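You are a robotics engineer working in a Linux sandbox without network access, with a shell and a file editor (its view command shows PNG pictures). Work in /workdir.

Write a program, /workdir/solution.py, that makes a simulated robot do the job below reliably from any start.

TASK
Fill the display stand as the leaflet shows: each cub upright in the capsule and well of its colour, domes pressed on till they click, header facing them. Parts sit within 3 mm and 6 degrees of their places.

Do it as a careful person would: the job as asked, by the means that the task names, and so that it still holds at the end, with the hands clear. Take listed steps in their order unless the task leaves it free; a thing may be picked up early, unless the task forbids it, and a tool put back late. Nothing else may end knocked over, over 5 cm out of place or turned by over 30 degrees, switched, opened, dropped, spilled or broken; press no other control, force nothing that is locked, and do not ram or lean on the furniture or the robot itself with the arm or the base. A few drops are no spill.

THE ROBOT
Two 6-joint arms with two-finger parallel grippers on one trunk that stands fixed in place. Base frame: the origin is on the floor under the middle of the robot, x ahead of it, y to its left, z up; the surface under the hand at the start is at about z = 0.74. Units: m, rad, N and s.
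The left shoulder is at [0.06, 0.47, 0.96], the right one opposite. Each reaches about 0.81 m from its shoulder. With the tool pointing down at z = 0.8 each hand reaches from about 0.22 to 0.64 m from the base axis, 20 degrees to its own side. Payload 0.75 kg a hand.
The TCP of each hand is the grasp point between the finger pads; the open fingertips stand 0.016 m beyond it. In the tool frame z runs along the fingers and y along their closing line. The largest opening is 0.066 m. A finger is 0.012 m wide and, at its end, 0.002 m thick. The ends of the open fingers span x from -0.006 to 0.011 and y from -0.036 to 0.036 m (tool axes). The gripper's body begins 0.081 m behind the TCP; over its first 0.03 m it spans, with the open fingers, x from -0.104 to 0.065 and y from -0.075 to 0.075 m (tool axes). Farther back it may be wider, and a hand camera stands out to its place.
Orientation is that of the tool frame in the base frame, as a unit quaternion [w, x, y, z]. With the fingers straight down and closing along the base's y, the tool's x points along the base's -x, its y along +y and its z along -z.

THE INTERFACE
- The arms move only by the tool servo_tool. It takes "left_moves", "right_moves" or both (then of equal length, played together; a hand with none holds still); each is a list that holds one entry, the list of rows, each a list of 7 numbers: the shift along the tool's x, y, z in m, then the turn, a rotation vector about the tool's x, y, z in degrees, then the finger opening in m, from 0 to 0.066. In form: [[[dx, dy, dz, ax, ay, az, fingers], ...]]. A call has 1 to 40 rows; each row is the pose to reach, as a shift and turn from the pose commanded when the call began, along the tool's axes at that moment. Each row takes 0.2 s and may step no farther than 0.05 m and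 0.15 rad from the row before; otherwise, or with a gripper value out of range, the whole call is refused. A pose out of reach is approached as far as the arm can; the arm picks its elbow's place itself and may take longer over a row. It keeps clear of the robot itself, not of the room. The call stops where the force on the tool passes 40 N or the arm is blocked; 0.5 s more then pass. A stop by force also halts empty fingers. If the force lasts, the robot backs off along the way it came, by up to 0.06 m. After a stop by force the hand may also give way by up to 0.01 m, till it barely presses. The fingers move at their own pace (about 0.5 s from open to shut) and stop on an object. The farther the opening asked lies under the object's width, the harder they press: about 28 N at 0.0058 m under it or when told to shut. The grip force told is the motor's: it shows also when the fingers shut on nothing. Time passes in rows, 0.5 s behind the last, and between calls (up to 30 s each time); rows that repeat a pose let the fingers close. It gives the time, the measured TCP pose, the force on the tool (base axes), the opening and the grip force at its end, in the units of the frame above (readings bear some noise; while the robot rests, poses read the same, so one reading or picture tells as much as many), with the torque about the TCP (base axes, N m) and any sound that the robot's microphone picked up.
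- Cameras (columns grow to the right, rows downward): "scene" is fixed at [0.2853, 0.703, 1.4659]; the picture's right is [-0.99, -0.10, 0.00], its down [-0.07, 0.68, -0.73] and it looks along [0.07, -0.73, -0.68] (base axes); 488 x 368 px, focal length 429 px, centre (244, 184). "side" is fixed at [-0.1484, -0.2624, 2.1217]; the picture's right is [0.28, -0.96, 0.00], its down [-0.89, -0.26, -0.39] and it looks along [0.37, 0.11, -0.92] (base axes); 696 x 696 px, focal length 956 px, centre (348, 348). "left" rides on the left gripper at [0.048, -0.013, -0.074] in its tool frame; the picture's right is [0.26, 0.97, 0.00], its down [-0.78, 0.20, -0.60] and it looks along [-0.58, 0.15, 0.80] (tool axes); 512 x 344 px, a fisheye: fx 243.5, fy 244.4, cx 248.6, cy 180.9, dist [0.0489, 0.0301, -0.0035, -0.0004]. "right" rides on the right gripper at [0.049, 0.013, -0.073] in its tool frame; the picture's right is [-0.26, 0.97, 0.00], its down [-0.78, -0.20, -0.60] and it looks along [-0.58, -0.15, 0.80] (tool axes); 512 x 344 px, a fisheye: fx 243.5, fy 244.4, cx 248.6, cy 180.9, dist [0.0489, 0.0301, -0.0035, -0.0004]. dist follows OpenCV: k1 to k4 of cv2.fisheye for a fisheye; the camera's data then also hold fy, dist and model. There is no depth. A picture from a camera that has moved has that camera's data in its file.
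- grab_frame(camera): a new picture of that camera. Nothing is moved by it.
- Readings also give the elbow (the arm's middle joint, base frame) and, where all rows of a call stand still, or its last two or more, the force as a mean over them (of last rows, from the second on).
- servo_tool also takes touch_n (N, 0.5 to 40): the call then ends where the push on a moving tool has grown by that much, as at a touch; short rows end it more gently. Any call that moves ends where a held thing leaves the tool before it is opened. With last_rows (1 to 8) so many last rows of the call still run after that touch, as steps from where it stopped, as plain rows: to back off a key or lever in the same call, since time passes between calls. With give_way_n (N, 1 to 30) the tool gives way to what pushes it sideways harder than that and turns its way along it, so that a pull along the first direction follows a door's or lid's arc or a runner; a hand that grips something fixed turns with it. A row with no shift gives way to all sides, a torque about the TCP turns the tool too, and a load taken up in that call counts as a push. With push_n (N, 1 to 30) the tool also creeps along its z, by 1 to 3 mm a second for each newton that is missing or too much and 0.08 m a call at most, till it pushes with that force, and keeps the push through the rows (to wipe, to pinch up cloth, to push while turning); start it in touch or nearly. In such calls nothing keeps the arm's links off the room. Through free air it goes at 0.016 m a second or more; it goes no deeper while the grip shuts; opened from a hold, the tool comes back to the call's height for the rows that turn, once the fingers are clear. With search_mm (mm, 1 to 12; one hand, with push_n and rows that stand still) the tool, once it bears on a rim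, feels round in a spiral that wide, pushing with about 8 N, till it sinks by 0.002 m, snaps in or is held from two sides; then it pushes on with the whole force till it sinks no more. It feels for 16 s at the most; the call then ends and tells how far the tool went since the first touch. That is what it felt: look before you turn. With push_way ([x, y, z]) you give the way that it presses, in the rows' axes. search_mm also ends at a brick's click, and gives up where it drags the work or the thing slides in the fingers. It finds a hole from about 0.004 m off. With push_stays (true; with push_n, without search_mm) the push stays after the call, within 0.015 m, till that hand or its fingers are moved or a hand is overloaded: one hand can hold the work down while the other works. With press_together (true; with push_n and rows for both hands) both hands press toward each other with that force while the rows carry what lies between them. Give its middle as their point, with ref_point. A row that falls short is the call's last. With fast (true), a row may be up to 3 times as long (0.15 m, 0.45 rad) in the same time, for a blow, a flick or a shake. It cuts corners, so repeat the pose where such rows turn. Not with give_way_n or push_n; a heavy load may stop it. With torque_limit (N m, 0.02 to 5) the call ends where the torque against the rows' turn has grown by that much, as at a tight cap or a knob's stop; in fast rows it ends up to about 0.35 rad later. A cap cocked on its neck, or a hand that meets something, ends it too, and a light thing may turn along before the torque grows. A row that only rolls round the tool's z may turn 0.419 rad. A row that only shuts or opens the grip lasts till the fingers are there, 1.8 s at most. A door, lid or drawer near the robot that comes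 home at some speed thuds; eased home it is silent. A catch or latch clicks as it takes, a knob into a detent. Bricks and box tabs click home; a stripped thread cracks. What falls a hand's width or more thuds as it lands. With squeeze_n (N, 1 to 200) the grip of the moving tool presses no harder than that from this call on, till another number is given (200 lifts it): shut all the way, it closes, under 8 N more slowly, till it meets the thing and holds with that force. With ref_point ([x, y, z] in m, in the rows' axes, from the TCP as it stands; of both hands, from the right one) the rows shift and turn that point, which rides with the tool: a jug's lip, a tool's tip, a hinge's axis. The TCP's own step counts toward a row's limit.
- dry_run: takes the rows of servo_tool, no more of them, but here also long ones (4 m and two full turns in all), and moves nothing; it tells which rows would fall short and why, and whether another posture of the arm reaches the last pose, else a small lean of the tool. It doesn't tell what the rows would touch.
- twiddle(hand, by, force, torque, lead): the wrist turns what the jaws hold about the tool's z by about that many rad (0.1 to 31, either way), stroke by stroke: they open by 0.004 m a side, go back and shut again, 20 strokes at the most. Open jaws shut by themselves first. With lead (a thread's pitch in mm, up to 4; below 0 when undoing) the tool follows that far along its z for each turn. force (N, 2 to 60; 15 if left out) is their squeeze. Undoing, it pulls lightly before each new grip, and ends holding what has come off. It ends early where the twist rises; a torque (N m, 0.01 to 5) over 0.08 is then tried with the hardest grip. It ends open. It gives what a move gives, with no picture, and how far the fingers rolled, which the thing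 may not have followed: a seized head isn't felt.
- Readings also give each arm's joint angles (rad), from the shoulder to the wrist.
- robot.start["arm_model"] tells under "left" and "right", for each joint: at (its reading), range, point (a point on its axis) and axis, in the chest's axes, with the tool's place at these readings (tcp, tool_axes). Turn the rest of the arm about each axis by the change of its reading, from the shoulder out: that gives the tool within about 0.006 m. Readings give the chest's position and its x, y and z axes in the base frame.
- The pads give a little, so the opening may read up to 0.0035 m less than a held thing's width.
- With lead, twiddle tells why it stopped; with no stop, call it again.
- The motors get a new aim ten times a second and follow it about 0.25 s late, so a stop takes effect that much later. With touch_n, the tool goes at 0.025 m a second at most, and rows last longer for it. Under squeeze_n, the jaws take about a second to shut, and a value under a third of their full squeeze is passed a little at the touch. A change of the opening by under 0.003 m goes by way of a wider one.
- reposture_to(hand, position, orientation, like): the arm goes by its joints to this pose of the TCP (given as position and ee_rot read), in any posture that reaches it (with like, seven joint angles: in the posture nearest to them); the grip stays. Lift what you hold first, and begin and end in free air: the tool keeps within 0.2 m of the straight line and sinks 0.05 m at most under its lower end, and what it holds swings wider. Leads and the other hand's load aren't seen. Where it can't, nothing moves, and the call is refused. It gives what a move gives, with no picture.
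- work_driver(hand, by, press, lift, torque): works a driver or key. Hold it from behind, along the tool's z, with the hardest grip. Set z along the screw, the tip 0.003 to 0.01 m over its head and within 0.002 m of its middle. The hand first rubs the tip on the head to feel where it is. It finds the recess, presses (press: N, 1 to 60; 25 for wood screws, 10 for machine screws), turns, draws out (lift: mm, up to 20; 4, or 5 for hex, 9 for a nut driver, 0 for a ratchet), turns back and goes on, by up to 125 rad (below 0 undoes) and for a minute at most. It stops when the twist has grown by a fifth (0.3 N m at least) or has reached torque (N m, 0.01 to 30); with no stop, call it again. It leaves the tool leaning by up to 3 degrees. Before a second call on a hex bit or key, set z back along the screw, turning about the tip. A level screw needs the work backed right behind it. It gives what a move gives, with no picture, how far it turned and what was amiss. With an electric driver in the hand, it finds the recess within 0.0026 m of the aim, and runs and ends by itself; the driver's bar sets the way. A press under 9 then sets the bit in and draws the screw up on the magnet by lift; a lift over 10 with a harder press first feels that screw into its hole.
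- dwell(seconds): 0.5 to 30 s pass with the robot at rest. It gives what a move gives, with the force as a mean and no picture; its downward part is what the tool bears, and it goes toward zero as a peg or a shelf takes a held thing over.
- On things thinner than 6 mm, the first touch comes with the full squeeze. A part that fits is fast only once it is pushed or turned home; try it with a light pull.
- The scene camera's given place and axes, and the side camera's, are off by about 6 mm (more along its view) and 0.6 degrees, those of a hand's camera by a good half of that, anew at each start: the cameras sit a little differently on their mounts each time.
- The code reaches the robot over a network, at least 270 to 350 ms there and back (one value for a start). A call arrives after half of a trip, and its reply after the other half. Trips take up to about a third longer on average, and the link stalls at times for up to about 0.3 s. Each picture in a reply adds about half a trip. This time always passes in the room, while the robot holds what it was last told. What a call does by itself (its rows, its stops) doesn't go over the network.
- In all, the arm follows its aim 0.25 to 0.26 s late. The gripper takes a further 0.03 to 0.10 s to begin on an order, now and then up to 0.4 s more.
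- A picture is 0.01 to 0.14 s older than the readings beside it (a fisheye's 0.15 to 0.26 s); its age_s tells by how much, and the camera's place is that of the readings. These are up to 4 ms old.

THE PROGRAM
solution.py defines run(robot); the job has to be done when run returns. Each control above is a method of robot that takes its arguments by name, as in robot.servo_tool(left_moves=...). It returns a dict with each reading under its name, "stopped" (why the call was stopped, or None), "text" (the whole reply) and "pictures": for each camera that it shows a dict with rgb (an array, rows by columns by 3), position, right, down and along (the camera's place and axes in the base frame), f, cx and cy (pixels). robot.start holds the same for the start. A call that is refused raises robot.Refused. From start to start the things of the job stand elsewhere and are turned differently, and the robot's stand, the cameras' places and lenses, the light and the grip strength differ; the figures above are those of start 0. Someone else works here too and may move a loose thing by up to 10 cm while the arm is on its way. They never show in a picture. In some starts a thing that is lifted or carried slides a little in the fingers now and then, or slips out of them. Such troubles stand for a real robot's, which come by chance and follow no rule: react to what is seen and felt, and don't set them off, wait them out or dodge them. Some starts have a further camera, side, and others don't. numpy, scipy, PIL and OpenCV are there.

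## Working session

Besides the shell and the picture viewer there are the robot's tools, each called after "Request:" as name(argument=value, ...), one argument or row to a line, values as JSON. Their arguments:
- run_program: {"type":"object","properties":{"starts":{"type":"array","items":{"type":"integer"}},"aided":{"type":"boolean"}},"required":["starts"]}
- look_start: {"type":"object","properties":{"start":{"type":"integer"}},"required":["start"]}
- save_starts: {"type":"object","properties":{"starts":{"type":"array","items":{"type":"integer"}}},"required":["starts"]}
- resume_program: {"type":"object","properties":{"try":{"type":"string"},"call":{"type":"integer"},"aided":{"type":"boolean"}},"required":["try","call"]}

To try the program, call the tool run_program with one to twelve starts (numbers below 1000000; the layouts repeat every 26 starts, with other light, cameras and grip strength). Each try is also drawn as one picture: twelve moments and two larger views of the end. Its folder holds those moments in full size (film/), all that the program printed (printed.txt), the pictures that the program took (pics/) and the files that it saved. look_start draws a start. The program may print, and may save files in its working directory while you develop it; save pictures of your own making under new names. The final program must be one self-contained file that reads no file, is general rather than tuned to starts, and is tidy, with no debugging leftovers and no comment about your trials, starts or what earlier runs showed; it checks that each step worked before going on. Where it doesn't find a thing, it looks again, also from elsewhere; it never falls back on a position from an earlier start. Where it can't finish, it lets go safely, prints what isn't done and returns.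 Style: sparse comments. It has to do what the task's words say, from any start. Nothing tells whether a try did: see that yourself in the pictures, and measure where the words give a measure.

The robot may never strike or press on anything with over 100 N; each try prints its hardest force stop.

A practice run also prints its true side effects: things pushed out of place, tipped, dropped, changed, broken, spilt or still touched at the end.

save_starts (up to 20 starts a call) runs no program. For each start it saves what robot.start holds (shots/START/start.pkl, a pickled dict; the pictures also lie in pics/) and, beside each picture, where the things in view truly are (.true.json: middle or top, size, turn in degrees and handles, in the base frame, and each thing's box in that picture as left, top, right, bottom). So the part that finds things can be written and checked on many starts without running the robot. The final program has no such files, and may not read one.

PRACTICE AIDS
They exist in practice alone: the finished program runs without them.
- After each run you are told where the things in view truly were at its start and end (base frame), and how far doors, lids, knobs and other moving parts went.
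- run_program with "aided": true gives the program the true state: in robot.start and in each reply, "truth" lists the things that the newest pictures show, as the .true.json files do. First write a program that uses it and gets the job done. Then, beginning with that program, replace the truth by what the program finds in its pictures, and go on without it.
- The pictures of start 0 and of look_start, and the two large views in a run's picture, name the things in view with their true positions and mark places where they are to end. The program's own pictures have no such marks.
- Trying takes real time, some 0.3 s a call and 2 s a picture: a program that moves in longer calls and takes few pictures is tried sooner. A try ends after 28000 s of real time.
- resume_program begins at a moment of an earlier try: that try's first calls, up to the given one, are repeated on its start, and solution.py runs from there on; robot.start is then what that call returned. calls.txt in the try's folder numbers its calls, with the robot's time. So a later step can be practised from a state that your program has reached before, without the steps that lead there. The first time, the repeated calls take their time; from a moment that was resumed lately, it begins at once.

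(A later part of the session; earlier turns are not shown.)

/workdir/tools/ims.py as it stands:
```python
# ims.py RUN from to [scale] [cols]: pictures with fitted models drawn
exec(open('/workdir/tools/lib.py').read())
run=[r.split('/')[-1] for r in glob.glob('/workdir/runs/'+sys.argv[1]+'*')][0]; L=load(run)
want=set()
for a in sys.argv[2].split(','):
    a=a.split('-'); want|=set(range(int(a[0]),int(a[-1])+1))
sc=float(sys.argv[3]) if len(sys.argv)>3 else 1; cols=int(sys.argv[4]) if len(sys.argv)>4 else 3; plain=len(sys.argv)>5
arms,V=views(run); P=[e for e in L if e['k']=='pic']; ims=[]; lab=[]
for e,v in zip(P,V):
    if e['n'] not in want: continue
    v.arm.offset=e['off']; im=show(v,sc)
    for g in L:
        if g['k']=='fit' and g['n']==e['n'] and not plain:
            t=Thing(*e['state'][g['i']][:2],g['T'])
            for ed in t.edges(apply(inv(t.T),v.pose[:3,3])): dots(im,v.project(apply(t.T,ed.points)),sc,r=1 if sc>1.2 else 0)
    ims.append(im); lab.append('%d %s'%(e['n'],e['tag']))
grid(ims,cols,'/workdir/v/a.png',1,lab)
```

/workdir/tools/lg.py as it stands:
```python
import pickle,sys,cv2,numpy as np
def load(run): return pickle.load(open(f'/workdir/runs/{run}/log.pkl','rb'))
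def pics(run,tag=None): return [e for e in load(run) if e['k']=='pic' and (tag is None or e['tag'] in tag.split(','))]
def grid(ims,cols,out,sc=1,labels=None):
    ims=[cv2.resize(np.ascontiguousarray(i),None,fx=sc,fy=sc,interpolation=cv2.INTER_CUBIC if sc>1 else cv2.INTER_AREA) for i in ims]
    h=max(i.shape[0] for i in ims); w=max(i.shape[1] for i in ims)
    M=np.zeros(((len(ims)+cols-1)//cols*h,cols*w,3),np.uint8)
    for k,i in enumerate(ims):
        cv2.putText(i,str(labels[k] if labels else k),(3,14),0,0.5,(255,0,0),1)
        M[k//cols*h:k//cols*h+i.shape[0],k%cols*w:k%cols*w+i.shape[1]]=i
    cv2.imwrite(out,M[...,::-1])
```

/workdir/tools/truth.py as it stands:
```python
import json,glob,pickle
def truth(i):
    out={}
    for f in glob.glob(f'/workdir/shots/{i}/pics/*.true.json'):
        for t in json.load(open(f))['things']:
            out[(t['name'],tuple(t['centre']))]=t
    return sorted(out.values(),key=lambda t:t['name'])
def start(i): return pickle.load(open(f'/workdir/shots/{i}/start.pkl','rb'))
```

```bash
cd /workdir && export OMP_NUM_THREADS=1 && cat tools/calls.py | head -20; python tools/calls.py 029_start22 583 622 "display stand" | cut -c1-220; python tools/ims.py 029_start22 620-621 2 2
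```

```text
# calls.py RUN from to: the hand's pose at each call, relative to the first
exec(open('/workdir/tools/lib.py').read())
run=[r.split('/')[-1] for r in glob.glob('/workdir/runs/'+sys.argv[1]+'*')][0]; L=load(run); lo,hi=int(sys.argv[2]),int(sys.argv[3]); A={h:Arm(Fake(L[0]['start']),h) for h in('left','right')}; T0={}
f=lambda v:' '.join('%5.1f'%x for x in v)
for e in L:
    if not lo<=e.get('n',-1)<=hi: continue
    if e['k']=='call': o=e['o']
    if e['k']=='send':
        a=A[e['h']]; T=a.fk(e['q']); T0.setdefault(e['h'],T); d=apart(T,T0[e['h']]); c=apart(a.fk(e['c']),T)
        print(e['n'],e['h'][0],e['who'][-1][:6].ljust(6),f(d[:3]*1000),'|',f(d[3:]/DEG),'| cmd',f(c[:3]*1000),'| gap %.1f'%(o[e['h']+'_finger_gap']*1000),'F',' '.join('%.0f'%x for x in o[e['h']+'_force']),o.get('heard') or '',(o.get('stopped') or '')[:40])
    if e['k']=='pic' and len(sys.argv)>4:
        print('   ',e['n'],' '.join('%s %.0f %.0f %.0f y%.0f t%d'%(t['name'][-4:],*np.array(t['centre'])*1000,t['yaw'],t['tilt']) for t in e['truth'] if any(t['name'].startswith(w) for w in sys.argv[4:]) and norm(np.subtract(t['centre'],A[e['h']].fk(e['q'])[:3,3]))<(0.2 if 'card' in t['name'] else .06)))
    583 
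584 r steer    0.0   0.0   0.0 |   0.0   0.0   0.0 | cmd  -0.8  -5.1 -10.5 | gap 1.2 F 0 1 9  
585 r unload   0.2  -0.2   0.2 |   0.0   0.0  -0.1 | cmd   1.2   1.4   8.8 | gap 1.2 F -1 0 -2  
586 r steer   -1.5  -1.3   0.5 |   1.0  -1.0   0.2 | cmd  -1.2  -3.0  -2.0 | gap 1.2 F 5 6 3  
587 r unload  -1.4  -1.5   0.6 |   1.0  -1.0   0.3 | cmd   1.3   1.4   8.9 | gap 1.2 F 3 -0 -2  
    588 
    589 
590 r steer   -0.8   0.7  -0.6 |   3.2  -3.1   0.7 | cmd  -3.8  -8.8 -16.0 | gap 1.2 F 4 5 8  
591 r unload  -0.7   0.2  -0.6 |   3.0  -2.9   0.7 | cmd   1.1   2.0   8.9 | gap 1.2 F -1 -2 -2  
592 r steer   -3.9  -2.1  -0.4 |   4.5  -4.4   1.1 | cmd  -2.1  -5.6  -6.5 | gap 1.2 F 5 6 4  
593 r unload  -3.8  -2.3  -0.3 |   4.4  -4.3   1.1 | cmd   1.1   1.7   8.7 | gap 1.2 F 0 -2 -2  
    594 
    595 
596 r steer   -2.3  -1.4   9.9 |   3.7  -3.6   0.8 | cmd   1.8   4.7  17.5 | gap 1.2 F -0 0 -6  
597 r steer   -4.5   1.1  16.7 |   4.1  -2.9  -0.7 | cmd   0.1   4.9  16.4 | gap 1.2 F 2 -1 -6  
598 r steer   -6.3  -1.5  11.0 |   4.6  -3.4  -0.8 | cmd  -2.1   2.7  10.3 | gap 1.2 F 9 8 -2  
    599 
    600 
601 r steer   -4.5   0.5   8.0 |   2.7  -2.0  -0.7 | cmd  -0.2   3.8   1.2 | gap 1.2 F -6 -7 1  
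602 r steer   -4.5   0.7   6.9 |   2.6  -2.1  -0.6 | cmd  -0.9   3.3   0.2 | gap 1.2 F -4 -6 2  
603 r steer   -4.3   1.0   7.0 |   2.6  -2.2  -0.5 | cmd  -1.7   2.5  -0.6 | gap 1.2 F 0 -3 3  
    604 
    605 
606 r steer   -4.0   1.5   6.3 |   2.6  -2.4  -0.4 | cmd  -2.1   1.9  -1.6 | gap 1.2 F 0 -1 3  
607 r steer   -4.0   1.7   5.9 |   2.7  -2.4  -0.5 | cmd  -2.2   1.8  -2.3 | gap 1.2 F -0 -1 4  
    608 
    609 
610 r steer   -3.2   4.7  -5.3 |   3.4  -2.9  -0.6 | cmd  -5.0  -0.1  -8.4 | gap 1.2 F 1 0 6  
611 r unload  -2.6   5.1  -4.5 |   3.4  -3.4  -0.8 | cmd   0.4   2.0   7.1 | gap 1.2 F 2 1 -1  
612 r steer   -5.4   3.1  -9.3 |   3.7  -3.5  -0.5 | cmd   0.0  -1.3   8.3 | gap 1.2 F 8 11 -4  
613 r unload  -5.0   3.5  -8.6 |   3.9  -3.6  -0.5 | cmd   0.5   2.2   7.1 | gap 1.2 F 1 1 -0  
    614 
    615 
616 r steer   -7.0   2.2 -12.4 |   4.5  -4.1  -0.6 | cmd  -1.6   0.1   1.2 | gap 1.2 F 4 4 -2  
617 r unload  -7.3   2.5 -12.3 |   4.5  -4.2  -0.5 | cmd   0.6   2.0   7.0 | gap 1.2 F 1 2 -2  
618 r steer   -6.9   2.0 -12.4 |   4.6  -3.9  -0.3 | cmd   4.8  -1.0   8.5 | gap 1.2 F -0 3 -3  
619 r unload  -7.3   2.5 -12.2 |   4.6  -4.0  -0.2 | cmd   0.8   1.8   6.9 | gap 1.2 F 2 2 -1  
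    620 
    621 
622 r steer   -5.3   4.0   7.1 |   4.1  -3.1  -0.6 | cmd   0.5   4.6  18.8 | gap 1.2 F 0 1 -7  
```

View /workdir/v/a.png

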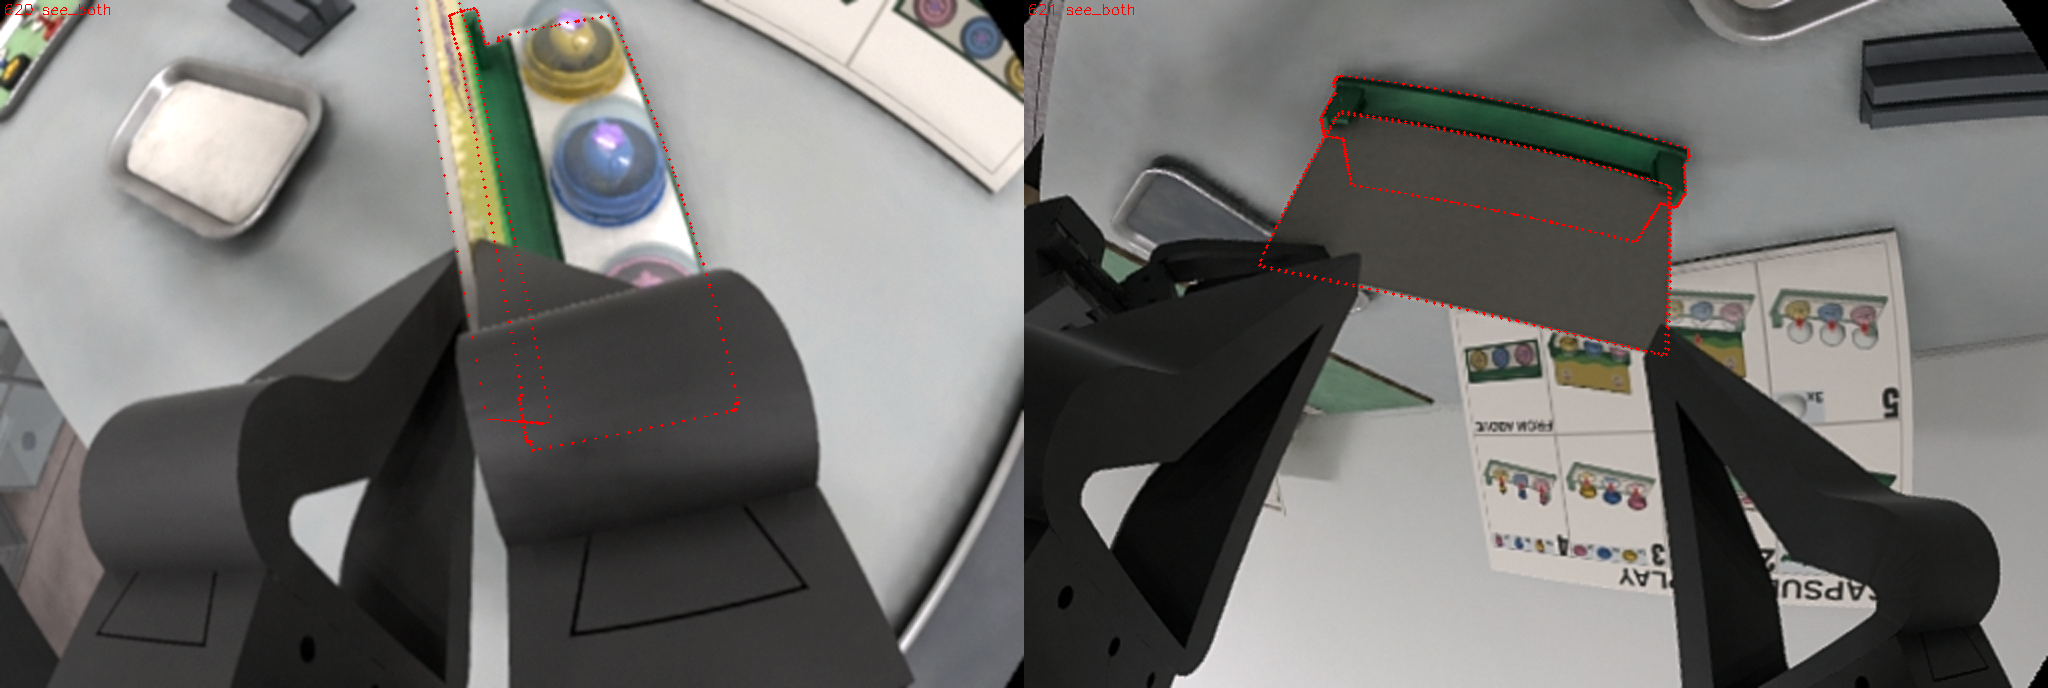

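```bash
cd /workdir && export OMP_NUM_THREADS=1 && python tools/calls.py 029_start22 730 830 | grep -v '^ *[0-9]* *$' | cut -c1-160; cat tools/story.py; cat tools/slips.py
```

```text
731 r steer    0.0   0.0   0.0 |   0.0   0.0   0.0 | cmd  -2.5  -5.8 -16.1 | gap 1.2 F -0 0 10  
732 r unload   0.7  -0.2   0.2 |   0.0  -0.2  -0.1 | cmd  -0.7   1.8   5.6 | gap 1.2 F 3 3 -1  
733 r steer   -2.5  -0.9   0.3 |   1.6  -1.5   0.5 | cmd  -2.4  -6.0  -9.3 | gap 1.2 F 4 6 4  
734 r unload  -1.6  -1.4   0.4 |   1.6  -1.7   0.3 | cmd  -1.1   2.2   5.7 | gap 1.2 F 4 3 -1  
737 r steer   -4.5  -0.8  -0.4 |   3.7  -3.5   0.6 | cmd -10.5  -0.9 -14.9 | gap 1.2 F 3 4 6  
738 r unload  -4.8  -0.4  -0.0 |   3.8  -3.4   0.6 | cmd  -1.1   1.8   5.0 | gap 1.2 F 1 -0 0  
739 r steer  -13.3  -7.5 -21.3 |   5.1  -4.0   1.0 | cmd  -1.4  -3.6  -6.7 | gap 1.2 F 0 -1 2  
742 r steer  -12.4  -6.4 -30.7 |   5.5  -4.7   1.0 | cmd  -3.3  -3.2 -13.3 | gap 1.2 F -3 -3 10  
743 r unload -13.3  -5.7 -30.7 |   5.3  -4.8   1.4 | cmd  -0.1   0.1   3.9 | gap 1.2 F 2 4 -3  
744 r steer  -14.0  -5.7 -31.3 |   6.8  -6.4   1.4 | cmd  -5.5  -4.6 -16.4 | gap 1.2 F 2 3 8  
745 r unload -14.5  -5.2 -31.3 |   6.9  -6.4   1.8 | cmd  -0.8   0.6   3.9 | gap 1.2 F 1 3 -2  
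748 r steer  -15.9  -5.4 -31.5 |   8.3  -8.3   1.7 | cmd  -6.0  -4.8 -16.6 | gap 1.2 F 3 2 8  
749 r unload -16.0  -5.3 -31.4 |   8.0  -8.6   1.5 | cmd  -0.5   0.3   3.8 | gap 1.2 F 1 0 -3  
750 r steer  -18.2  -6.4 -32.4 |  10.1 -10.5   1.9 | cmd  -4.8  -7.8 -19.4 | gap 1.2 F 1 4 10  
751 r unload -18.1  -6.4 -32.3 |  10.0 -10.6   1.8 | cmd  -0.5   0.1   3.8 | gap 1.5 F -1 -2 -1  
754 r steer  -20.6 -10.1 -10.4 |   7.9  -8.1   1.3 | cmd   3.8   8.0  30.0 | gap 1.5 F 1 0 -12  
755 r steer  -10.8  -5.8  10.8 |   8.0  -6.3   1.4 | cmd   8.1   3.7  32.8 | gap 1.5 F 0 3 -11  
758 r steer  -11.4  -7.2  10.5 |   8.6  -7.2   1.5 | cmd   4.3   0.4  20.4 | gap 1.5 F 8 9 -9  
759 r steer  -11.4  -7.4   7.5 |   9.8  -8.4   1.4 | cmd   3.4  -0.9   3.4 | gap 1.3 F 0 1 2  
762 r steer   -8.2  -4.3  11.8 |   8.6  -7.2   1.2 | cmd   2.5   2.2   3.4 | gap 1.3 F -7 -4 3  
763 r steer  -11.4  -6.7   2.7 |   9.0  -7.8   1.7 | cmd   0.7  -2.5  -2.6 | gap 1.3 F 1 1 5  
764 r steer  -11.7  -7.0   1.8 |   8.9  -7.9   1.8 | cmd   0.8  -3.0  -2.6 | gap 1.3 F 0 1 3  
767 r steer  -10.8  -7.1 -10.2 |   9.6  -8.3   1.4 | cmd  -0.6  -3.6  -9.4 | gap 1.3 F -2 -1 6  
768 r unload -10.7  -7.3 -10.2 |   9.7  -8.3   0.9 | cmd   0.7   1.0   7.2 | gap 1.3 F 5 5 -4  
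769 r steer  -13.0  -7.3  -9.5 |   9.7  -8.7   0.7 | cmd  -4.4   1.2   5.3 | gap 1.3 F 9 8 -5  
770 r unload -12.7  -8.1  -9.3 |   9.7  -8.6   0.1 | cmd   0.5   1.4   6.8 | gap 1.3 F 2 2 -4  
773 r steer  -16.3  -8.5  -8.1 |   9.9  -9.2  -0.1 | cmd  -4.3   2.0   3.9 | gap 1.1 F 8 8 -4  
774 r unload -16.5  -8.4  -8.0 |   9.9  -9.2   0.1 | cmd   0.7   1.3   6.7 | gap 1.1 F 1 2 -3  
775 r steer  -17.7  -8.5 -14.6 |  11.0 -10.5   0.4 | cmd  -0.7  -4.7  -9.9 | gap 1.1 F 0 2 6  
776 r unload -17.5  -8.7 -14.7 |  11.1 -10.5   0.3 | cmd   0.3   1.6   6.9 | gap 1.1 F 1 0 -4  
779 r steer  -17.5  -8.5   4.1 |   9.9  -9.7   0.4 | cmd   2.1   5.4  18.7 | gap 1.1 F -1 -0 -6  
780 r steer   -9.2  -6.1  14.3 |   8.6  -6.6   1.0 | cmd   4.6   2.9  18.0 | gap 1.1 F -2 1 -5  
781 r steer  -10.7  -8.6  11.5 |   8.9  -7.3   1.0 | cmd   1.0   0.8  10.3 | gap 1.1 F 8 8 -4  
782 r steer  -12.6  -9.7   9.2 |   9.8  -7.9   1.1 | cmd   0.8  -1.5  -4.1 | gap 1.1 F 0 1 4  
785 r steer  -27.1 -13.2   9.5 |  15.9 -14.7   0.8 | cmd  -3.4   1.0   0.1 | gap 1.1 F 3 3 1  
786 r steer  -29.6 -15.8   1.9 |  16.3 -14.9   0.7 | cmd  -3.0   0.8  -4.2 | gap 1.1 F 3 1 4  
787 r steer  -29.9 -15.9   1.5 |  16.2 -14.9   0.8 | cmd  -2.6   1.0  -3.4 | gap 1.1 F -0 -1 4  
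790 r steer  -28.5 -17.0  -0.3 |  16.6 -14.9  -0.0 | cmd  -1.8   0.1  -3.6 | gap 1.1 F 1 -1 4  
791 r steer  -29.3 -16.3  -3.4 |  16.4 -15.1   0.5 | cmd   0.2  -1.8  -3.0 | gap 1.1 F -1 0 4  
792 r steer  -29.3 -16.5  -3.7 |  16.3 -15.1   0.5 | cmd   0.0  -1.5  -2.8 | gap 1.1 F -0 -1 4  
795 r steer  -31.0 -14.8  -3.2 |  16.7 -15.2   1.2 | cmd   0.8  -2.2  -2.9 | gap 1.1 F -0 2 4  
796 r steer  -28.1 -17.1  -3.3 |  16.7 -15.2   1.3 | cmd   1.0  -2.6  -2.8 | gap 1.1 F 1 3 2  
797 r steer  -28.1 -17.4  -3.7 |  16.7 -15.2   1.2 | cmd   0.7  -2.1  -2.5 | gap 1.1 F 0 2 2  
800 r steer  -28.1 -18.0  -4.5 |  16.6 -15.1   1.2 | cmd   0.8  -1.9  -2.4 | gap 1.1 F -0 2 3  
801 r steer  -28.0 -18.0  -4.3 |  16.6 -15.2   1.3 | cmd   0.6  -2.5  -3.5 | gap 1.1 F 0 1 3  
804 r steer  -28.0 -18.4  -4.9 |  16.7 -15.2   1.2 | cmd   0.5  -1.9  -2.5 | gap 1.1 F 0 1 2  
805 r steer  -24.9 -17.2  -3.9 |  16.2 -14.9   0.7 | cmd   1.9   1.4   1.3 | gap 1.1 F -6 -6 2  
808 r steer  -29.8 -15.1  -4.0 |  16.5 -15.2   0.5 | cmd  -3.1   1.3  -3.1 | gap 1.1 F 2 1 3  
809 r steer  -27.1 -17.3  -4.1 |  16.4 -15.5   1.1 | cmd   0.6  -1.8  -2.9 | gap 1.1 F -0 2 2  
812 r steer  -27.9 -17.5 -16.3 |  16.4 -15.4   1.1 | cmd   1.0  -2.0  -4.5 | gap 1.1 F -1 -0 5  
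813 r steer  -27.9 -17.4 -17.3 |  16.4 -15.3   1.1 | cmd   0.9  -1.7  -3.7 | gap 1.1 F -3 -2 4  
816 r steer  -27.0 -14.2 -34.6 |  16.1 -15.0   0.3 | cmd  -2.5   4.0  -1.2 | gap 1.1 F -4 -9 7  
817 r unload -26.9 -14.1 -34.6 |  16.1 -15.0   0.4 | cmd   0.6   1.9   5.0 | gap 1.1 F -1 -4 -0  
818 r steer  -26.8 -13.9 -34.7 |  15.9 -14.9   0.5 | cmd   2.3   1.3   9.1 | gap 1.1 F -0 1 -6  
819 r unload -26.5 -14.0 -34.3 |  16.0 -15.0   0.4 | cmd   0.4   2.1   4.6 | gap 1.1 F -2 -2 2  
822 r grip   -26.3 -13.5 -34.1 |  16.1 -15.0   0.4 | cmd   0.2   1.6   4.4 | gap 30.3 F -2 -3 1  
823 r steer  -25.7 -13.7 -20.9 |  15.8 -14.6   0.1 | cmd  -0.4   3.4  11.7 | gap 30.3 F 2 2 -7  
824 r steer  -25.5 -12.9  12.1 |  15.8 -14.8   0.3 | cmd   1.3   2.2  12.8 | gap 30.3 F 2 1 -6  
827 l follow   0.0   0.0   0.0 |   0.0   0.0   0.0 | cmd  -1.0   2.3   2.8 | gap 66.1 F 7 1 3  
828 r follow -45.1 -36.4   0.5 |   3.8  -3.1  -0.6 | cmd  -0.0   0.0   0.0 | gap 66.0 F 0 1 -4  
829 r grip   -45.1 -36.3   0.9 |   4.0  -2.9  -0.8 | cmd  -0.0  -0.1  -0.4 | gap 66.0 F 1 2 -3  
830 r nudge  -46.1 -37.0  19.7 |   4.0  -2.9  -0.7 | cmd   1.0   0.6   0.8 | gap 66.0 F 2 3 -4  
# story.py RUN from to "true name" index: at each picture, believed and true place of a thing, and the fits' shares
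exec(open('/workdir/tools/lib.py').read())
L=load(sys.argv[1]); a,b=map(int,sys.argv[2:4]); F={}; i=int(sys.argv[5]); n=0; K=Scene().things[i]
for g in L:
    if g['k']=='fit': F.setdefault(g['n'],[]).append(g)
get=lambda e,n:([t for t in e['truth'] or [] if t['name']==n]+[None])[0]
for e in L:
    n=e.get('n',n)
    if not a<=n<=b: continue
    if e['k']=='pic' and e['tag']!='survey':
        s=e['state'][i][2]; t=get(e,sys.argv[4])
        print(e['n'],e['h'][0],e['tag'],'-' if s is None else '%.0f %.0f %.0f y%.0f'%(*K.middle(s)*1000,yaw_of(s)/DEG),'|',t and '%.0f %.0f %.0f y%.0f t%.0f'%(*np.array(t['centre'])*1000,t['yaw'],t['tilt']),' '.join('%s:%.2f'%(g['what'].split()[-1][:3] if g['who']!='joint' else 'J',g['share']) for g in F.get(e['n'],[]))[:70])
    if e['k']=='note': print(e['text'])
# slips.py RUNPREFIXES: changes of the finger gap, and of the true pose in the hand, while carrying
exec(open('/workdir/tools/lib.py').read())
for d in sorted(sum([glob.glob('/workdir/runs/'+a+'*/log.pkl') for a in sys.argv[1:]],[])):
    run=d.split('/')[-2]; L=load(run); last={}; out=[]; carries=0
    for e in L:
        if e['k']!='call': continue
        o=e['o']
        for h in('left','right'):
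            g,f=o[h+'_finger_gap'],o[h+'_grip_force']
            if h in last and last[h][1]>15 and f>15 and last[h][0]>.001:
                if 'follow' in e['who']: carries+=1
                if abs(g-last[h][0])>.00035 and not {'descend','bear_down','unload','lower'}&set(e['who']): out.append('%d%s %s %.1f>%.1f'%(e['n'],h[0],e['who'][-2][:5],last[h][0]*1000,g*1000))
            last[h]=(g,f)
    print(run,carries,'; '.join(out))
```

```bash
cd /workdir && ls -la exp; cat tools/refit.py; cat tools/lib.py; grep -l -i resum exp/* tools/*
```

```text
total 96
drwxr-xr-x  2 agent agent 4096 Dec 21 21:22 .
drwxr-xr-x 11 agent agent 4096 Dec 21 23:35 ..
-rw-r--r--  1 agent agent 7515 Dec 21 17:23 b_arm_old.py
-rw-r--r--  1 agent agent 3213 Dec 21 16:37 base0.py
-rw-r--r--  1 agent agent  424 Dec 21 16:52 cam_stub.py
-rw-r--r--  1 agent agent 1156 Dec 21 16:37 e1.py
-rw-r--r--  1 agent agent 1214 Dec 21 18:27 e10.py
-rw-r--r--  1 agent agent   44 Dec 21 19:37 e11.py
-rw-r--r--  1 agent agent 1079 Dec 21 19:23 e12.py
-rw-r--r--  1 agent agent 1093 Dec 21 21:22 e13.py
-rw-r--r--  1 agent agent 2086 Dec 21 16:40 e2.py
-rw-r--r--  1 agent agent 2600 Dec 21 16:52 e3.py
-rw-r--r--  1 agent agent 1015 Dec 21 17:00 e4.py
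-rw-r--r--  1 agent agent  634 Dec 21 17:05 e5.py
-rw-r--r--  1 agent agent 1713 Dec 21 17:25 e6.py
-rw-r--r--  1 agent agent 1152 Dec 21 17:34 e7.py
-rw-r--r--  1 agent agent 1333 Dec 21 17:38 e8.py
-rw-r--r--  1 agent agent  692 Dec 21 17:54 e9.py
-rw-r--r--  1 agent agent 7308 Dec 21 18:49 h_job_old.py
-rw-r--r--  1 agent agent 3271 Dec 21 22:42 hooks.py
-rw-r--r--  1 agent agent  393 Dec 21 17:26 log_stub.py
-rw-r--r--  1 agent agent  725 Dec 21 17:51 truth_things.py
exec(open('/workdir/tools/lib.py').read())
def setup(run,n):
    L=load(run); arms,V=views(run); P=[e for e in L if e['k']=='pic']
    e,v=[(e,v) for e,v in zip(P,V) if e['n']==n][0]; v.arm.offset=e['off']; S=Scene()
    for t,s in zip(S.things,e['state']): t.T,t.mounted=s[2],bool(s[3])
    return S,v,e
import glob,sys,pickle
sys.path.insert(0,'/workdir/tools')
for _f in sorted(glob.glob('/workdir/src/*.py')): exec(compile(open(_f).read(),_f,'exec'))
from lg import load,pics,grid
from truth import truth,start
np.set_printoptions(precision=3,suppress=True,linewidth=200)
class Fake:
    def __init__(s,st): s.start=st
def tT(t,z=None): return flat(t['centre'][0],t['centre'][1],np.radians(t['yaw']),t['foot_top_z'][0] if z is None else z)
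def views(run,tags=None):
    i=int(run.split('start')[1]); st=start(i); arms={}; out=[]
    for s in('left','right'):
        A=arms[s]=Arm(Fake(st),s); A.v0=View(st['pictures'][s],A); find_mount(A,[A.v0])
    for e in pics(run,tags):
        A=arms[e['h']]; A.motor=A.ik(camera_pose(e['pic'])@inv(A.given_mount)); A.gap=e['g']; v=View(e['pic'],A,A.v0.white); v.tag=e['tag']; v.truth=e['truth']; v.raw=e['pic']['rgb']; out.append(v)
    return arms,out
def show(v,sc=2):
    return cv2.resize(np.clip(v.rgb*170,0,255).astype(np.uint8),None,fx=sc,fy=sc,interpolation=cv2.INTER_CUBIC)
def dots(im,uv,sc=2,col=(255,0,0),r=1):
    for u in np.reshape(uv,(-1,2)):
        if np.abs(u).max()<5000: cv2.circle(im,tuple(np.round((u+.5)*sc-.5).astype(int).tolist()),r,col,-1)
def tr(i,name): return [t for t in truth(i) if t['name']==name][0]
def calib_truth(run,arms,V,name='well insert',shape=None,sel=None):
    shape=shape or insert_edges
    i=int(run.split('start')[1]); T0=tT(tr(i,name)); S=[]
    for v in V:
        if sel and v.tag not in sel: continue
        if not v.clear(v.project(apply(T0,np.array([[-.07,0,0],[0,0,0],[.07,0,0]])))).sum()>=2: continue
        T=search([v],shape,T0,0.03,0.002,np.radians([-4,0,4])); T,q,t=fit([v],shape,T,[.05,.05,.02,.1,.1,.2],(6,4,3,2))
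        if q>0.6 and len(t[0][0])>120: S.append((v,t[0]))
    for A in arms.values():
        mine=[s for s in S if s[0].arm is A]
        if not mine: continue
        def f(x,sc):
            A.offset=x[:6]; return np.concatenate([softened(misses(v.lens,inv(v.pose)@T0@flat(*x[6:],0),t),sc)/np.sqrt(len(t[0])/10) for v,t in mine]+[x[:6]/.04,x[6:]/[.0003,.0003,.005]])
        x=np.zeros(9)
        for sc in(30,1): x=x+solve(lambda d:f(x+d,sc),9,30)
        f(x,1); print(run,A.side,len(mine),np.degrees(x[:6]),x[6:]*1000,np.round([np.median(abs(misses(v.lens,inv(v.pose)@T0@flat(*x[6:],0),t))) for v,t in mine],1))
def ortho(v,T,xr,yr,res,ax=(0,1),c=0):
    a,b=np.meshgrid(np.arange(xr[0],xr[1],res),np.arange(yr[1],yr[0],-res)); P=np.full(a.shape+(3,),float(c)); P[...,ax[0]]=a; P[...,ax[1]]=b
    return sample(v.rgb,v.project(apply(T,P)),cv2.INTER_CUBIC)
def views(run,tags=None):
    L=load(run); i=int(run.split('start')[1]); st=L[0]['start'] if L[0]['k']=='start' else start(i); arms={}; out=[]
    for s in('left','right'):
        A=arms[s]=Arm(Fake(st),s); A.v0=View(st['pictures'][s],A); find_mount(A,[A.v0])
    for e in L:
        if e['k']!='pic' or (tags and e['tag'] not in tags.split(',')): continue
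        if e.get('cam') in('scene','side'): v=View(e['pic'])
        else:
            A=arms[e['h']]; A.motor=A.ik(camera_pose(e['pic'])@inv(A.given_mount)); A.gap=e['g']; v=View(e['pic'],A,A.v0.white)
        v.tag=e['tag']; v.truth=e['truth']; v.raw=e['pic']['rgb']; out.append(v)
    return arms,out
SURV=['012_start0','012_start24']+['014_start%d'%i for i in(2,11,31,21,22,16)]
SURV+=['015_start18','016_start15']
def surveyed(run):
    """arms, survey views, calibrated from the truth (cached)"""
    import os
    arms,V=views(run,'survey,park'); i=int(run.split('start')[1]); f='/workdir/v/off_%s.pkl'%run
    if not os.path.exists(f):
        calibrate(list(arms.values()),V,[Thing('stand','',tT(tr(i,'display stand'))),Thing('insert','',tT(tr(i,'well insert')))]); pickle.dump([a.offset for a in arms.values()],open(f,'wb'))
    for a,o in zip(arms.values(),pickle.load(open(f,'rb'))): a.offset=o
    return list(arms.values()),V
def alltruth(run):
    """truth at the start, from the shots and the survey pictures"""
    i=int(run.split('start')[1]); seen={}
    for e in load(run):
        if e['k']=='pic' and e['tag'] not in('survey','park'): break
        for t in (e.get('truth') or (e['start'].get('truth',[]) if e['k']=='start' else [])): seen[t['name'],tuple(t['centre'])]=t
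    if i<40:
        for t in truth(i%26): seen.setdefault((t['name'],tuple(t['centre'])),t)
    out=[]
    for t in seen.values():
        if not any(o['name']==t['name'] and norm(np.subtract(o['centre'],t['centre']))<0.02 for o in out): out.append(t)
    return sorted(out,key=lambda t:t['name'])
```

```bash
cd /workdir && export OMP_NUM_THREADS=1 && python tools/cards.py 029_start20 440 700 | cut -c1-140; python tools/cards.py 029_start13 300 700 | cut -c1-140
```

```text
489 follow  x -0.3 y  0.3 -1.2 z 83.9 85.1 mid y  0.0 z 84.5 lean  0.5 | true x -0.8 y  0.2 z 84.0 t0 y0 
492 put_in  x -1.9 y  1.1  2.5 z 60.1 59.3 mid y  0.9 z 59.7 lean -0.9 | true x -2.8 y  1.4 z 59.0 t0 y0 
495 ?       x  0.1 y -1.2  0.9 z 42.5 41.3 mid y -1.4 z 41.9 lean -1.4 | true x  0.1 y -0.9 z 42.0 t1 y0 
500 ?       x -1.0 y -0.3 -0.9 z 36.2 35.3 mid y  0.0 z 35.7 lean  0.6 | true x -1.8 y  0.3 z 36.0 t1 y0 
504 ?       x  0.4 y  0.3  0.2 z 36.2 35.5 mid y  0.7 z 35.8 lean  0.5 | true x  0.2 y  1.1 z 36.0 t1 y0 
510 descend x -1.0 y  3.7  0.4 z 26.4 21.1 mid y  1.8 z 23.7 lean -0.3 | true x  1.2 y  1.0 z 24.0 t2 y0 
516 descend x -0.5 y  1.1  1.1 z 28.7 18.1 mid y  0.1 z 23.3 lean -1.1 | true x  2.8 y -0.1 z 24.0 t3 y-1 
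522 ?       x -0.1 y  0.4 -1.5 z 41.5 42.2 mid y -1.0 z 41.9 lean -0.5 | true x -0.3 y -0.8 z 41.0 t0 y-1 
526 ?       x -0.1 y  0.5 -1.6 z 34.2 34.6 mid y -1.4 z 34.4 lean -0.9 | true x -0.4 y -1.8 z 35.0 t1 y-1 
532 descend x -1.3 y  1.1  0.2 z 26.6 17.5 mid y -0.3 z 22.0 lean -1.0 | true x  0.7 y -0.9 z 23.0 t3 y0 
537 descend x  0.7 y  0.3 -0.1 z 25.5 13.6 mid y -2.2 z 19.4 lean -2.4 | true x  3.6 y -2.2 z 20.0 t4 y0 
542 ?       x -0.7 y  2.1  0.6 z 42.8 42.8 mid y  0.6 z 42.8 lean -0.8 | true x -1.1 y  1.3 z 42.0 t0 y-1 
546 ?       x  1.1 y -1.7 -2.2 z 33.2 33.9 mid y -2.6 z 33.5 lean -0.6 | true x  0.6 y -1.9 z 34.0 t0 y0 
550 ?       x -0.4 y -0.1  0.6 z 35.4 35.7 mid y -0.5 z 35.6 lean -0.8 | true x -1.2 y  0.3 z 35.0 t0 y0 
556 descend x -0.3 y  5.7  5.0 z 31.1 30.1 mid y  2.7 z 30.5 lean -2.7 | true x -0.9 y  3.3 z 30.0 t2 y-1 
562 descend x -0.0 y 11.3  5.6 z 33.9 30.1 mid y  3.5 z 31.8 lean -5.2 | true x  0.2 y  4.2 z 32.0 t5 y-2 
568 ?       x -1.8 y  0.5 -2.0 z 42.9 42.9 mid y -0.6 z 42.9 lean  0.2 | true x -2.2 y  0.4 z 42.0 t1 y-1 
572 ?       x  0.7 y -0.8  0.4 z 35.3 35.4 mid y -0.5 z 35.4 lean -0.3 | true x -0.2 y  0.2 z 35.0 t0 y0 
577 descend x  1.1 y  0.1 -0.4 z 19.7 17.7 mid y -0.8 z 18.7 lean -0.6 | true x  0.7 y -0.9 z 19.0 t1 y0 
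583 descend x  0.1 y  0.1 -0.3 z  2.7 -0.9 mid y -0.7 z  0.9 lean -0.6 | true x  0.8 y  0.1 z  2.0 t1 y0 
604 follow  x  3.2 y  0.0 -3.9 z 86.3 87.0 mid y -1.7 z 86.6 lean  0.2 | true x  2.3 y -1.0 z 86.0 t0 y-1 
607 put_in  x  0.4 y -0.1 -1.2 z 56.4 55.3 mid y -0.6 z 55.9 lean  0.1 | true x  0.4 y  0.2 z 55.0 t0 y0 
610 ?       x -0.4 y  0.2  0.1 z 41.4 40.3 mid y  0.0 z 40.9 lean -0.1 | true x -0.6 y  0.3 z 41.0 t0 y0 
614 ?       x -0.1 y  1.7  0.2 z 33.9 34.1 mid y  0.4 z 34.0 lean -0.6 | true x -0.5 y  1.3 z 35.0 t0 y0 
618 ?       x -0.6 y -0.9 -2.3 z 35.5 33.2 mid y -1.1 z 34.3 lean  0.6 | true x -0.7 y -0.7 z 35.0 t1 y0 
621 ?       x  1.0 y  1.0 -0.5 z 37.4 35.3 mid y  0.5 z 36.3 lean  0.2 | true x  1.5 y  1.1 z 36.0 t1 y0 
627 descend x  1.4 y  0.1  2.8 z 18.0 27.2 mid y  1.2 z 22.5 lean -0.3 | true x -1.2 y  0.3 z 23.0 t3 y1 
633 descend x -0.1 y -0.1  0.6 z 17.2 26.9 mid y -0.0 z 22.0 lean -0.3 | true x -3.3 y -0.5 z 22.0 t3 y1 
638 ?       x  1.4 y -1.6  0.6 z 43.3 43.3 mid y -0.6 z 43.3 lean -0.1 | true x  0.7 y -0.9 z 43.0 t0 y1 
643 ?       x  2.1 y -1.3 -0.0 z 35.9 35.7 mid y -0.4 z 35.8 lean  0.2 | true x  1.8 y  0.0 z 36.0 t1 y1 
647 ?       x -0.7 y  1.0 -0.4 z 35.8 35.4 mid y  0.4 z 35.6 lean  0.1 | true x -0.2 y  0.2 z 36.0 t1 y0 
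651 ?       x -0.0 y  2.2  1.2 z 36.0 36.1 mid y  1.6 z 36.0 lean -0.1 | true x -0.1 y  1.2 z 36.0 t1 y1 
654 ?       x  0.7 y -1.1 -0.4 z 36.4 35.3 mid y -0.6 z 35.9 lean  0.2 | true x  0.8 y  0.1 z 36.0 t1 y1 
658 ?       x  1.1 y -0.8 -0.3 z 36.5 35.4 mid y -0.2 z 35.9 lean  0.4 | true x  0.8 y  0.1 z 36.0 t1 y1 
664 descend x  0.8 y -0.8  1.0 z 20.2 26.7 mid y -0.3 z 23.4 lean -0.4 | true x -1.3 y -0.7 z 24.0 t2 y0 
670 descend x -0.1 y -0.6  0.4 z 17.4 25.2 mid y -0.2 z 21.3 lean -0.1 | true x -2.3 y -0.6 z 22.0 t2 y0 
675 ?       x -0.4 y  0.5  2.2 z 45.6 44.6 mid y  0.4 z 45.1 lean -1.0 | true x -0.1 y  1.2 z 44.0 t1 y1 
679 ?       x -0.4 y  0.1  0.3 z 34.0 33.7 mid y -1.3 z 33.8 lean -1.5 | true x -0.3 y -0.8 z 34.0 t1 y0 
682 descend x -0.1 y -0.8  0.1 z 17.8 18.3 mid y -1.6 z 18.1 lean -1.4 | true x -0.4 y -1.8 z 18.0 t1 y0 
688 descend x  0.2 y -0.4  0.2 z -2.9 -1.4 mid y -1.8 z -2.2 lean -1.8 | true x -0.4 y -1.8 z  0.0 t1 y0 
480 follow  x -0.4 y -3.0 -3.3 z 85.4 86.5 mid y -3.2 z 86.0 lean -0.0 | true x -1.2 y -4.0 z 85.0 t1 y0 
483 put_in  x  1.1 y -0.2 -0.3 z 55.9 58.0 mid y  0.1 z 56.9 lean  0.4 | true x -0.4 y -0.9 z 56.0 t0 y0 
486 ?       x  0.8 y -0.7  0.3 z 41.0 42.2 mid y -0.1 z 41.6 lean  0.1 | true x -0.4 y -0.9 z 42.0 t0 y0 
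490 ?       x  1.2 y  0.8  0.8 z 33.2 35.7 mid y  1.4 z 34.4 lean  0.6 | true x  0.5 y  0.1 z 35.0 t1 y-1 
494 ?       x -0.2 y  1.3  1.3 z 33.6 35.8 mid y  1.2 z 34.7 lean -0.1 | true x -1.5 y -0.0 z 35.0 t1 y-1 
498 ?       x  2.2 y -1.6 -1.0 z 34.2 35.9 mid y -2.0 z 35.0 lean -0.8 | true x  0.7 y -2.9 z 36.0 t1 y-1 
502 ?       x  1.3 y -0.9 -0.2 z 34.8 36.9 mid y -1.5 z 35.8 lean -1.0 | true x -0.3 y -2.9 z 36.0 t1 y-1 
506 ?       x -0.6 y  0.0 -0.3 z 35.5 37.2 mid y -1.2 z 36.4 lean -1.1 | true x -2.4 y -2.1 z 36.0 t1 y-1 
512 descend x -1.2 y -1.0  0.6 z 27.6 18.0 mid y -0.1 z 22.7 lean  0.1 | true x  1.5 y -0.8 z 23.0 t3 y0 
518 descend x  0.5 y -0.6 -0.1 z 24.5 14.6 mid y  0.0 z 19.5 lean  0.4 | true x  3.5 y -0.7 z 19.0 t3 y0 
523 ?       x -1.4 y -2.6  0.4 z 42.4 41.3 mid y -1.0 z 41.9 lean  0.1 | true x -1.4 y -2.0 z 42.0 t0 y0 
527 ?       x  0.2 y -1.2  0.3 z 42.8 43.6 mid y -0.2 z 43.2 lean  0.2 | true x  0.6 y -0.9 z 43.0 t0 y0 
531 ?       x -0.1 y -0.1 -0.0 z 36.2 35.8 mid y  0.5 z 36.0 lean  0.6 | true x  0.5 y  0.1 z 36.0 t0 y-1 
534 descend x  0.7 y  0.0  0.4 z 17.4 19.1 mid y  2.2 z 18.2 lean  2.1 | true x  0.4 y  1.1 z 17.0 t1 y0 
540 descend x -0.5 y -0.8 -1.1 z -0.3 -3.8 mid y  1.3 z -2.1 lean  2.3 | true x  0.4 y  1.1 z  0.0 t1 y0 
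```

```bash
cd /workdir && cat exp/e13.py; cat src/c_view.py; ls runs/029_start22; head -c 600 runs/029_start22/calls.txt; grep -n "^54[0-9]" runs/029_start22/calls.txt | cut -c1-120
```

```text
import pickle,re
def run(robot):
    for side in('left','right'):
        A=Arm(robot,side)
        for heading in(90,-90):
            line=''
            for lean in(-45,-30,-15,0,15,30,45):
                for skew in(0,7):
                    rot=ry(skew*DEG)@pointing(heading*DEG,lean*DEG)
                    Ts=[pose((x,0.0,0.764),rot) for x in np.arange(0.28,0.195,-0.004)]
                    if A.slack(Ts[10])<-0.1: line+=' --'; continue
                    P=list(A.sweep([A.polar(A.tcp),A.polar(shifted(Ts[0],(0,0,.15)))],0.2))+Ts; rows=[]
                    for T in P:
                        x=untwist(inv(A.command)@T); rows.append([*x[:3].tolist(),*np.degrees(x[3:]).tolist(),0.066])
                    try: t=robot.dry_run(**{side+'_moves':[rows]})['text']
                    except robot.Refused as e: line+=' R'; continue
                    m=re.search(r'\(row (\d+): the arm would meet',t)
                    line+=' %.0f'%(P[int(m.group(1))-2][0,3]*1000) if m else ' ok' if 'short' not in t else ' ?'
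                line+=' |'
            print(side,heading,line)


# ---------------------------------------------------------------- pictures

def camera_pose(picture):
    u, _, v = np.linalg.svd(np.c_[picture["right"], picture["down"], picture["along"]])
    return pose(picture["position"], u @ v)


def sample(image, uv, how=cv2.INTER_LINEAR):
    points = np.asarray(uv, np.float32).reshape(-1, 2)
    padded = np.zeros((-(-len(points) // 1024) * 1024 or 1024, 2), np.float32)
    padded[:len(points)] = points
    out = cv2.remap(image, padded.reshape(-1, 1024, 2), None, how, borderMode=cv2.BORDER_REPLICATE)
    return out.reshape((-1,) + image.shape[2:])[:len(points)].reshape(uv.shape[:-1] + image.shape[2:])


class Lens:
    def __init__(self, picture):
        self.size = np.array(picture["rgb"].shape[1::-1])
        self.focal = np.array([picture["f"], picture.get("fy", picture["f"])])
        self.centre = np.array([picture["cx"], picture["cy"]])
        self.fisheye = picture.get("model") == "fisheye"
        if self.fisheye:
            self.angles = np.linspace(0, 1.6, 1601)
            self.radii = self.angles * np.polyval(np.r_[picture["dist"][::-1], 1], self.angles ** 2)

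    def project(self, points):
        if not self.fisheye:
            return self.centre + self.focal * points[..., :2] / np.maximum(points[..., 2:], 1e-6)
        off = np.hypot(points[..., 0], points[..., 1]) + 1e-12
        radius = np.interp(np.arctan2(off, points[..., 2]), self.angles, self.radii)
        return self.centre + self.focal * points[..., :2] * (radius / off)[..., None]

    def rays(self, uv):
        xy = (np.asarray(uv, float) - self.centre) / self.focal
        radius = norm(xy, axis=-1, keepdims=True) + 1e-12
        angle = np.interp(radius, self.radii, self.angles) if self.fisheye else np.arctan(radius)
        return np.concatenate([np.sin(angle) * xy / radius, np.cos(angle)], -1)

    def inside(self, uv):
        within = ((uv > 1) & (uv < self.size - 2)).all(-1)
        return within & (norm(uv - self.centre, axis=-1) < 1.12 * self.focal[0])


HUES = {"pink": 336, "blue": 214, "yellow": 47, "green": 145, "purple": 283}
COLOURS = ("pink", "blue", "yellow")
CHROMA = np.array([[1, 0], [-0.5, 0.866], [-0.5, -0.866]], np.float32)
# Two convex pieces of a finger: x, distance outside the opening, z.
FINGER = 0.001 * np.array([
    [(-1.5, 0, 16.4), (8.3, 0, 16.4), (8.3, 2.3, 16.4), (-1.5, 2.3, 16.4),
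     (-27, 6, -56), (23, 6, -56), (23, 33, -56), (-27, 33, -56)],
    [(19, 5, -36), (19, 24, -36), (29, 5, -47), (29, 26, -47), (31, 6, -54), (31, 28, -54),
     (-27, 6, -70), (24, 40, -70)]])


def finger_points(points, gap, side):
    return (np.asarray(points) + (0, gap / 2, 0)) * (1, side, 1)


class View:
    """One picture, white-balanced on the grey table, with the place it was taken from."""

    def __init__(self, picture, arm=None, white=None):
        self.lens, self.arm, self.given, self.correction = Lens(picture), arm, camera_pose(picture), np.eye(4)
        if arm:
            self.gap, self.motor = arm.gap, arm.ik(self.given @ inv(arm.given_mount))
            if np.abs(self.motor - arm.motor).max() > 0.01:
                self.motor = arm.motor
        self.white = self.table_colour(picture["rgb"]) if white is None else white
        self.rgb = picture["rgb"].astype(np.float32) / self.white.astype(np.float32)

    @property
    def pose(self):
        return self.correction @ self.arm.fk(self.motor + self.arm.offset) @ self.arm.mount if self.arm else self.given

    def project(self, points):
        return self.lens.project(apply(inv(self.pose), points))

    def on_level(self, uv, z):
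        camera = self.pose
        rays = self.lens.rays(uv) @ camera[:3, :3].T
        return camera[:3, 3] + rays * ((z - camera[2, 3]) / np.minimum(rays[..., 2], -1e-3))[..., None]

    def table_colour(self, rgb):
        x, y = np.meshgrid(np.arange(0.22, 0.7, 0.01), np.arange(-0.5, 0.55, 0.01))
        uv = self.project(np.stack([x, y, 0 * x + TABLE], -1).reshape(-1, 3))
        pixels = sample(rgb.astype(np.float32), uv[self.clear(uv)]) + 1
        pixels = pixels[pixels.sum(1) > np.percentile(pixels.sum(1), 35)]
        return np.median(pixels / pixels.mean(1, keepdims=True), 0) * np.percentile(pixels.mean(1), 35)

    def fingers(self):
        mask = np.zeros(self.lens.size[::-1], np.uint8)
        s = np.linspace(0, 1, 7)[:, None, None, None]
        for piece, side in itertools.product(FINGER, (-1, 1)):
            corners = apply(inv(self.arm.mount), finger_points(piece, self.gap, side))
            chords = self.lens.project(s * corners + (1 - s) * corners[:, None]).round().astype(np.int32)
            for i, j, k in itertools.combinations(range(len(piece)), 3):
                cv2.fillPoly(mask, [np.r_[chords[:, i, j], chords[:, j, k], chords[:, k, i]]], 255)
        return cv2.dilate(mask, np.ones((5, 5), np.uint8))

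    def clear(self, uv):
        """Which picture points are neither outside nor behind the fingers."""
        inside = self.lens.inside(uv)
        return inside & (sample(self.fingers, uv) < 128) if self.arm else inside

    @functools.lru_cache(40)
    def image(self, name, blur=0):
        """How much each pixel shows of a colour, of light, of darkness or of a dome's bluish haze."""
        if blur:
            return cv2.GaussianBlur(self.image(name), (0, 0), blur)
        light = self.rgb @ np.full(3, 1 / 3, np.float32)
        if name in HUES:
            chroma = self.rgb @ (CHROMA @ rz(HUES[name] * DEG)[:2, :2]).astype(np.float32)
            return np.maximum(chroma[..., 0] - np.abs(chroma[..., 1]), 0) / (cv2.blur(light, (25, 25)) + 0.25)
        if name == "glass":
            tint = (self.rgb - light[..., None]) / (light[..., None] + 0.1) - np.float32([-0.05, 0.02, 0.03])
            return np.minimum(light, 0.65) - 0.2 * np.log(norm(cv2.GaussianBlur(tint, (0, 0), 0.8), axis=-1) + 0.03)
        return {"light": light, "dark": -light, "no red": -self.rgb[..., 0], "no blue": -self.rgb[..., 2]}[name]
calls.txt
film
film.png
log.pkl
pics
printed.txt
solution.py
1 6.3 s servo_tool
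2 10.8 s servo_tool
3 12.4 s servo_tool
4 12.7 s grab_frame
5 15.5 s servo_tool
6 15.8 s grab_frame
7 18.9 s servo_tool
8 19.2 s grab_frame
9 23.6 s servo_tool
10 24.0 s grab_frame
11 28.5 s servo_tool
12 28.9 s grab_frame
13 34.9 s servo_tool
14 35.3 s grab_frame
15 41.8 s servo_tool
16 42.1 s grab_frame
17 46.1 s servo_tool
18 46.5 s grab_frame
19 52.2 s servo_tool
20 52.5 s grab_frame
21 57.5 s servo_tool
22 59.1 s servo_tool
23 59.4 s grab_frame
24 62.2 s servo_tool
25 62.5 s grab_frame
26 65.4 s servo_tool
27 65.8 s grab_frame
28 70.2 s servo_tool
29 70.5 s grab_frame
3540:540 1308.7 s servo_tool
541:541 1312.2 s servo_tool
542:542 1318.1 s servo_tool
543:543 1322.2 s servo_tool
544:544 1328.2 s servo_tool
545:545 1328.6 s grab_frame
546:546 1329.1 s grab_frame
547:547 1333.8 s servo_tool
548:548 1334.2 s grab_frame
549:549 1334.7 s grab_frame
```

```bash
cd /workdir && export OMP_NUM_THREADS=1 && for r in runs/02[1-9]*; do echo "$(basename $r): $(grep -h -i -E 'not in the|slip|drop' $r/printed.txt | sort | uniq -c | tr '\n' ';' | cut -c1-150)"; done | awk 'length>16'; ls runs | grep -c '^02[1-9]'; cat tools/slid.py
```

```text
024_start1:       1 the pink cub is not in the left hand;
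027_start0:       1 the blue cub is not in the left hand;
028_start20:       1 the card is not in the left hand;      7 the card is not in the right hand;
029_start0:       1 the card is not in the left hand;
35
# slid.py RUNS: true shifts of a held thing in the tool's frame between pictures (mm), where large
exec(open('/workdir/tools/lib.py').read())
for d in sorted(sum([glob.glob('/workdir/runs/'+a+'*/log.pkl') for a in sys.argv[1:]],[])):
    run=d.split('/')[-2]; L=load(run)
    if L[0]['k']!='start': continue
    A={h:Arm(Fake(L[0]['start']),h) for h in('left','right')}; last=None; out=[]; F={}; picks=0
    for g in L:
        if g['k']=='fit' and g['who']=='see_held' and g['share']>F.get(g['n'],{'share':.45})['share']: F[g['n']]=g
    low=set(e['n'] for e in L if e['k']=='call' and {'lower','descend'}&set(e['who']))
    for e in L:
        if e['k']!='pic': continue
        if e['held'] is None:
            if last and e['h']==last[0]: last=None
            continue
        if e['n'] not in F: continue
        a=A[e['h']]; T=inv(a.fk(e['q']+e['off']))@F[e['n']]['T']; th=Thing(*e['state'][e['held']][:2]); p=apply(T,PINCH[th.kind][0]*UP)
        if last and last[1]==e['held'] and not low&set(range(last[4],e['n'])):
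            dd=(p-last[2])*1000; w=np.cross(last[3][:3,2],T[:3,2])/DEG
            if norm(dd)>3 or norm(w)>5: out.append('%d %s %s turn %s'%(e['n'],th.kind,np.round(dd).astype(int),np.round(w).astype(int)))
        else: picks+=last is None
        last=(e['h'],e['held'],p,T,e['n'])
    print(run,picks,'; '.join(out)[:330])
```

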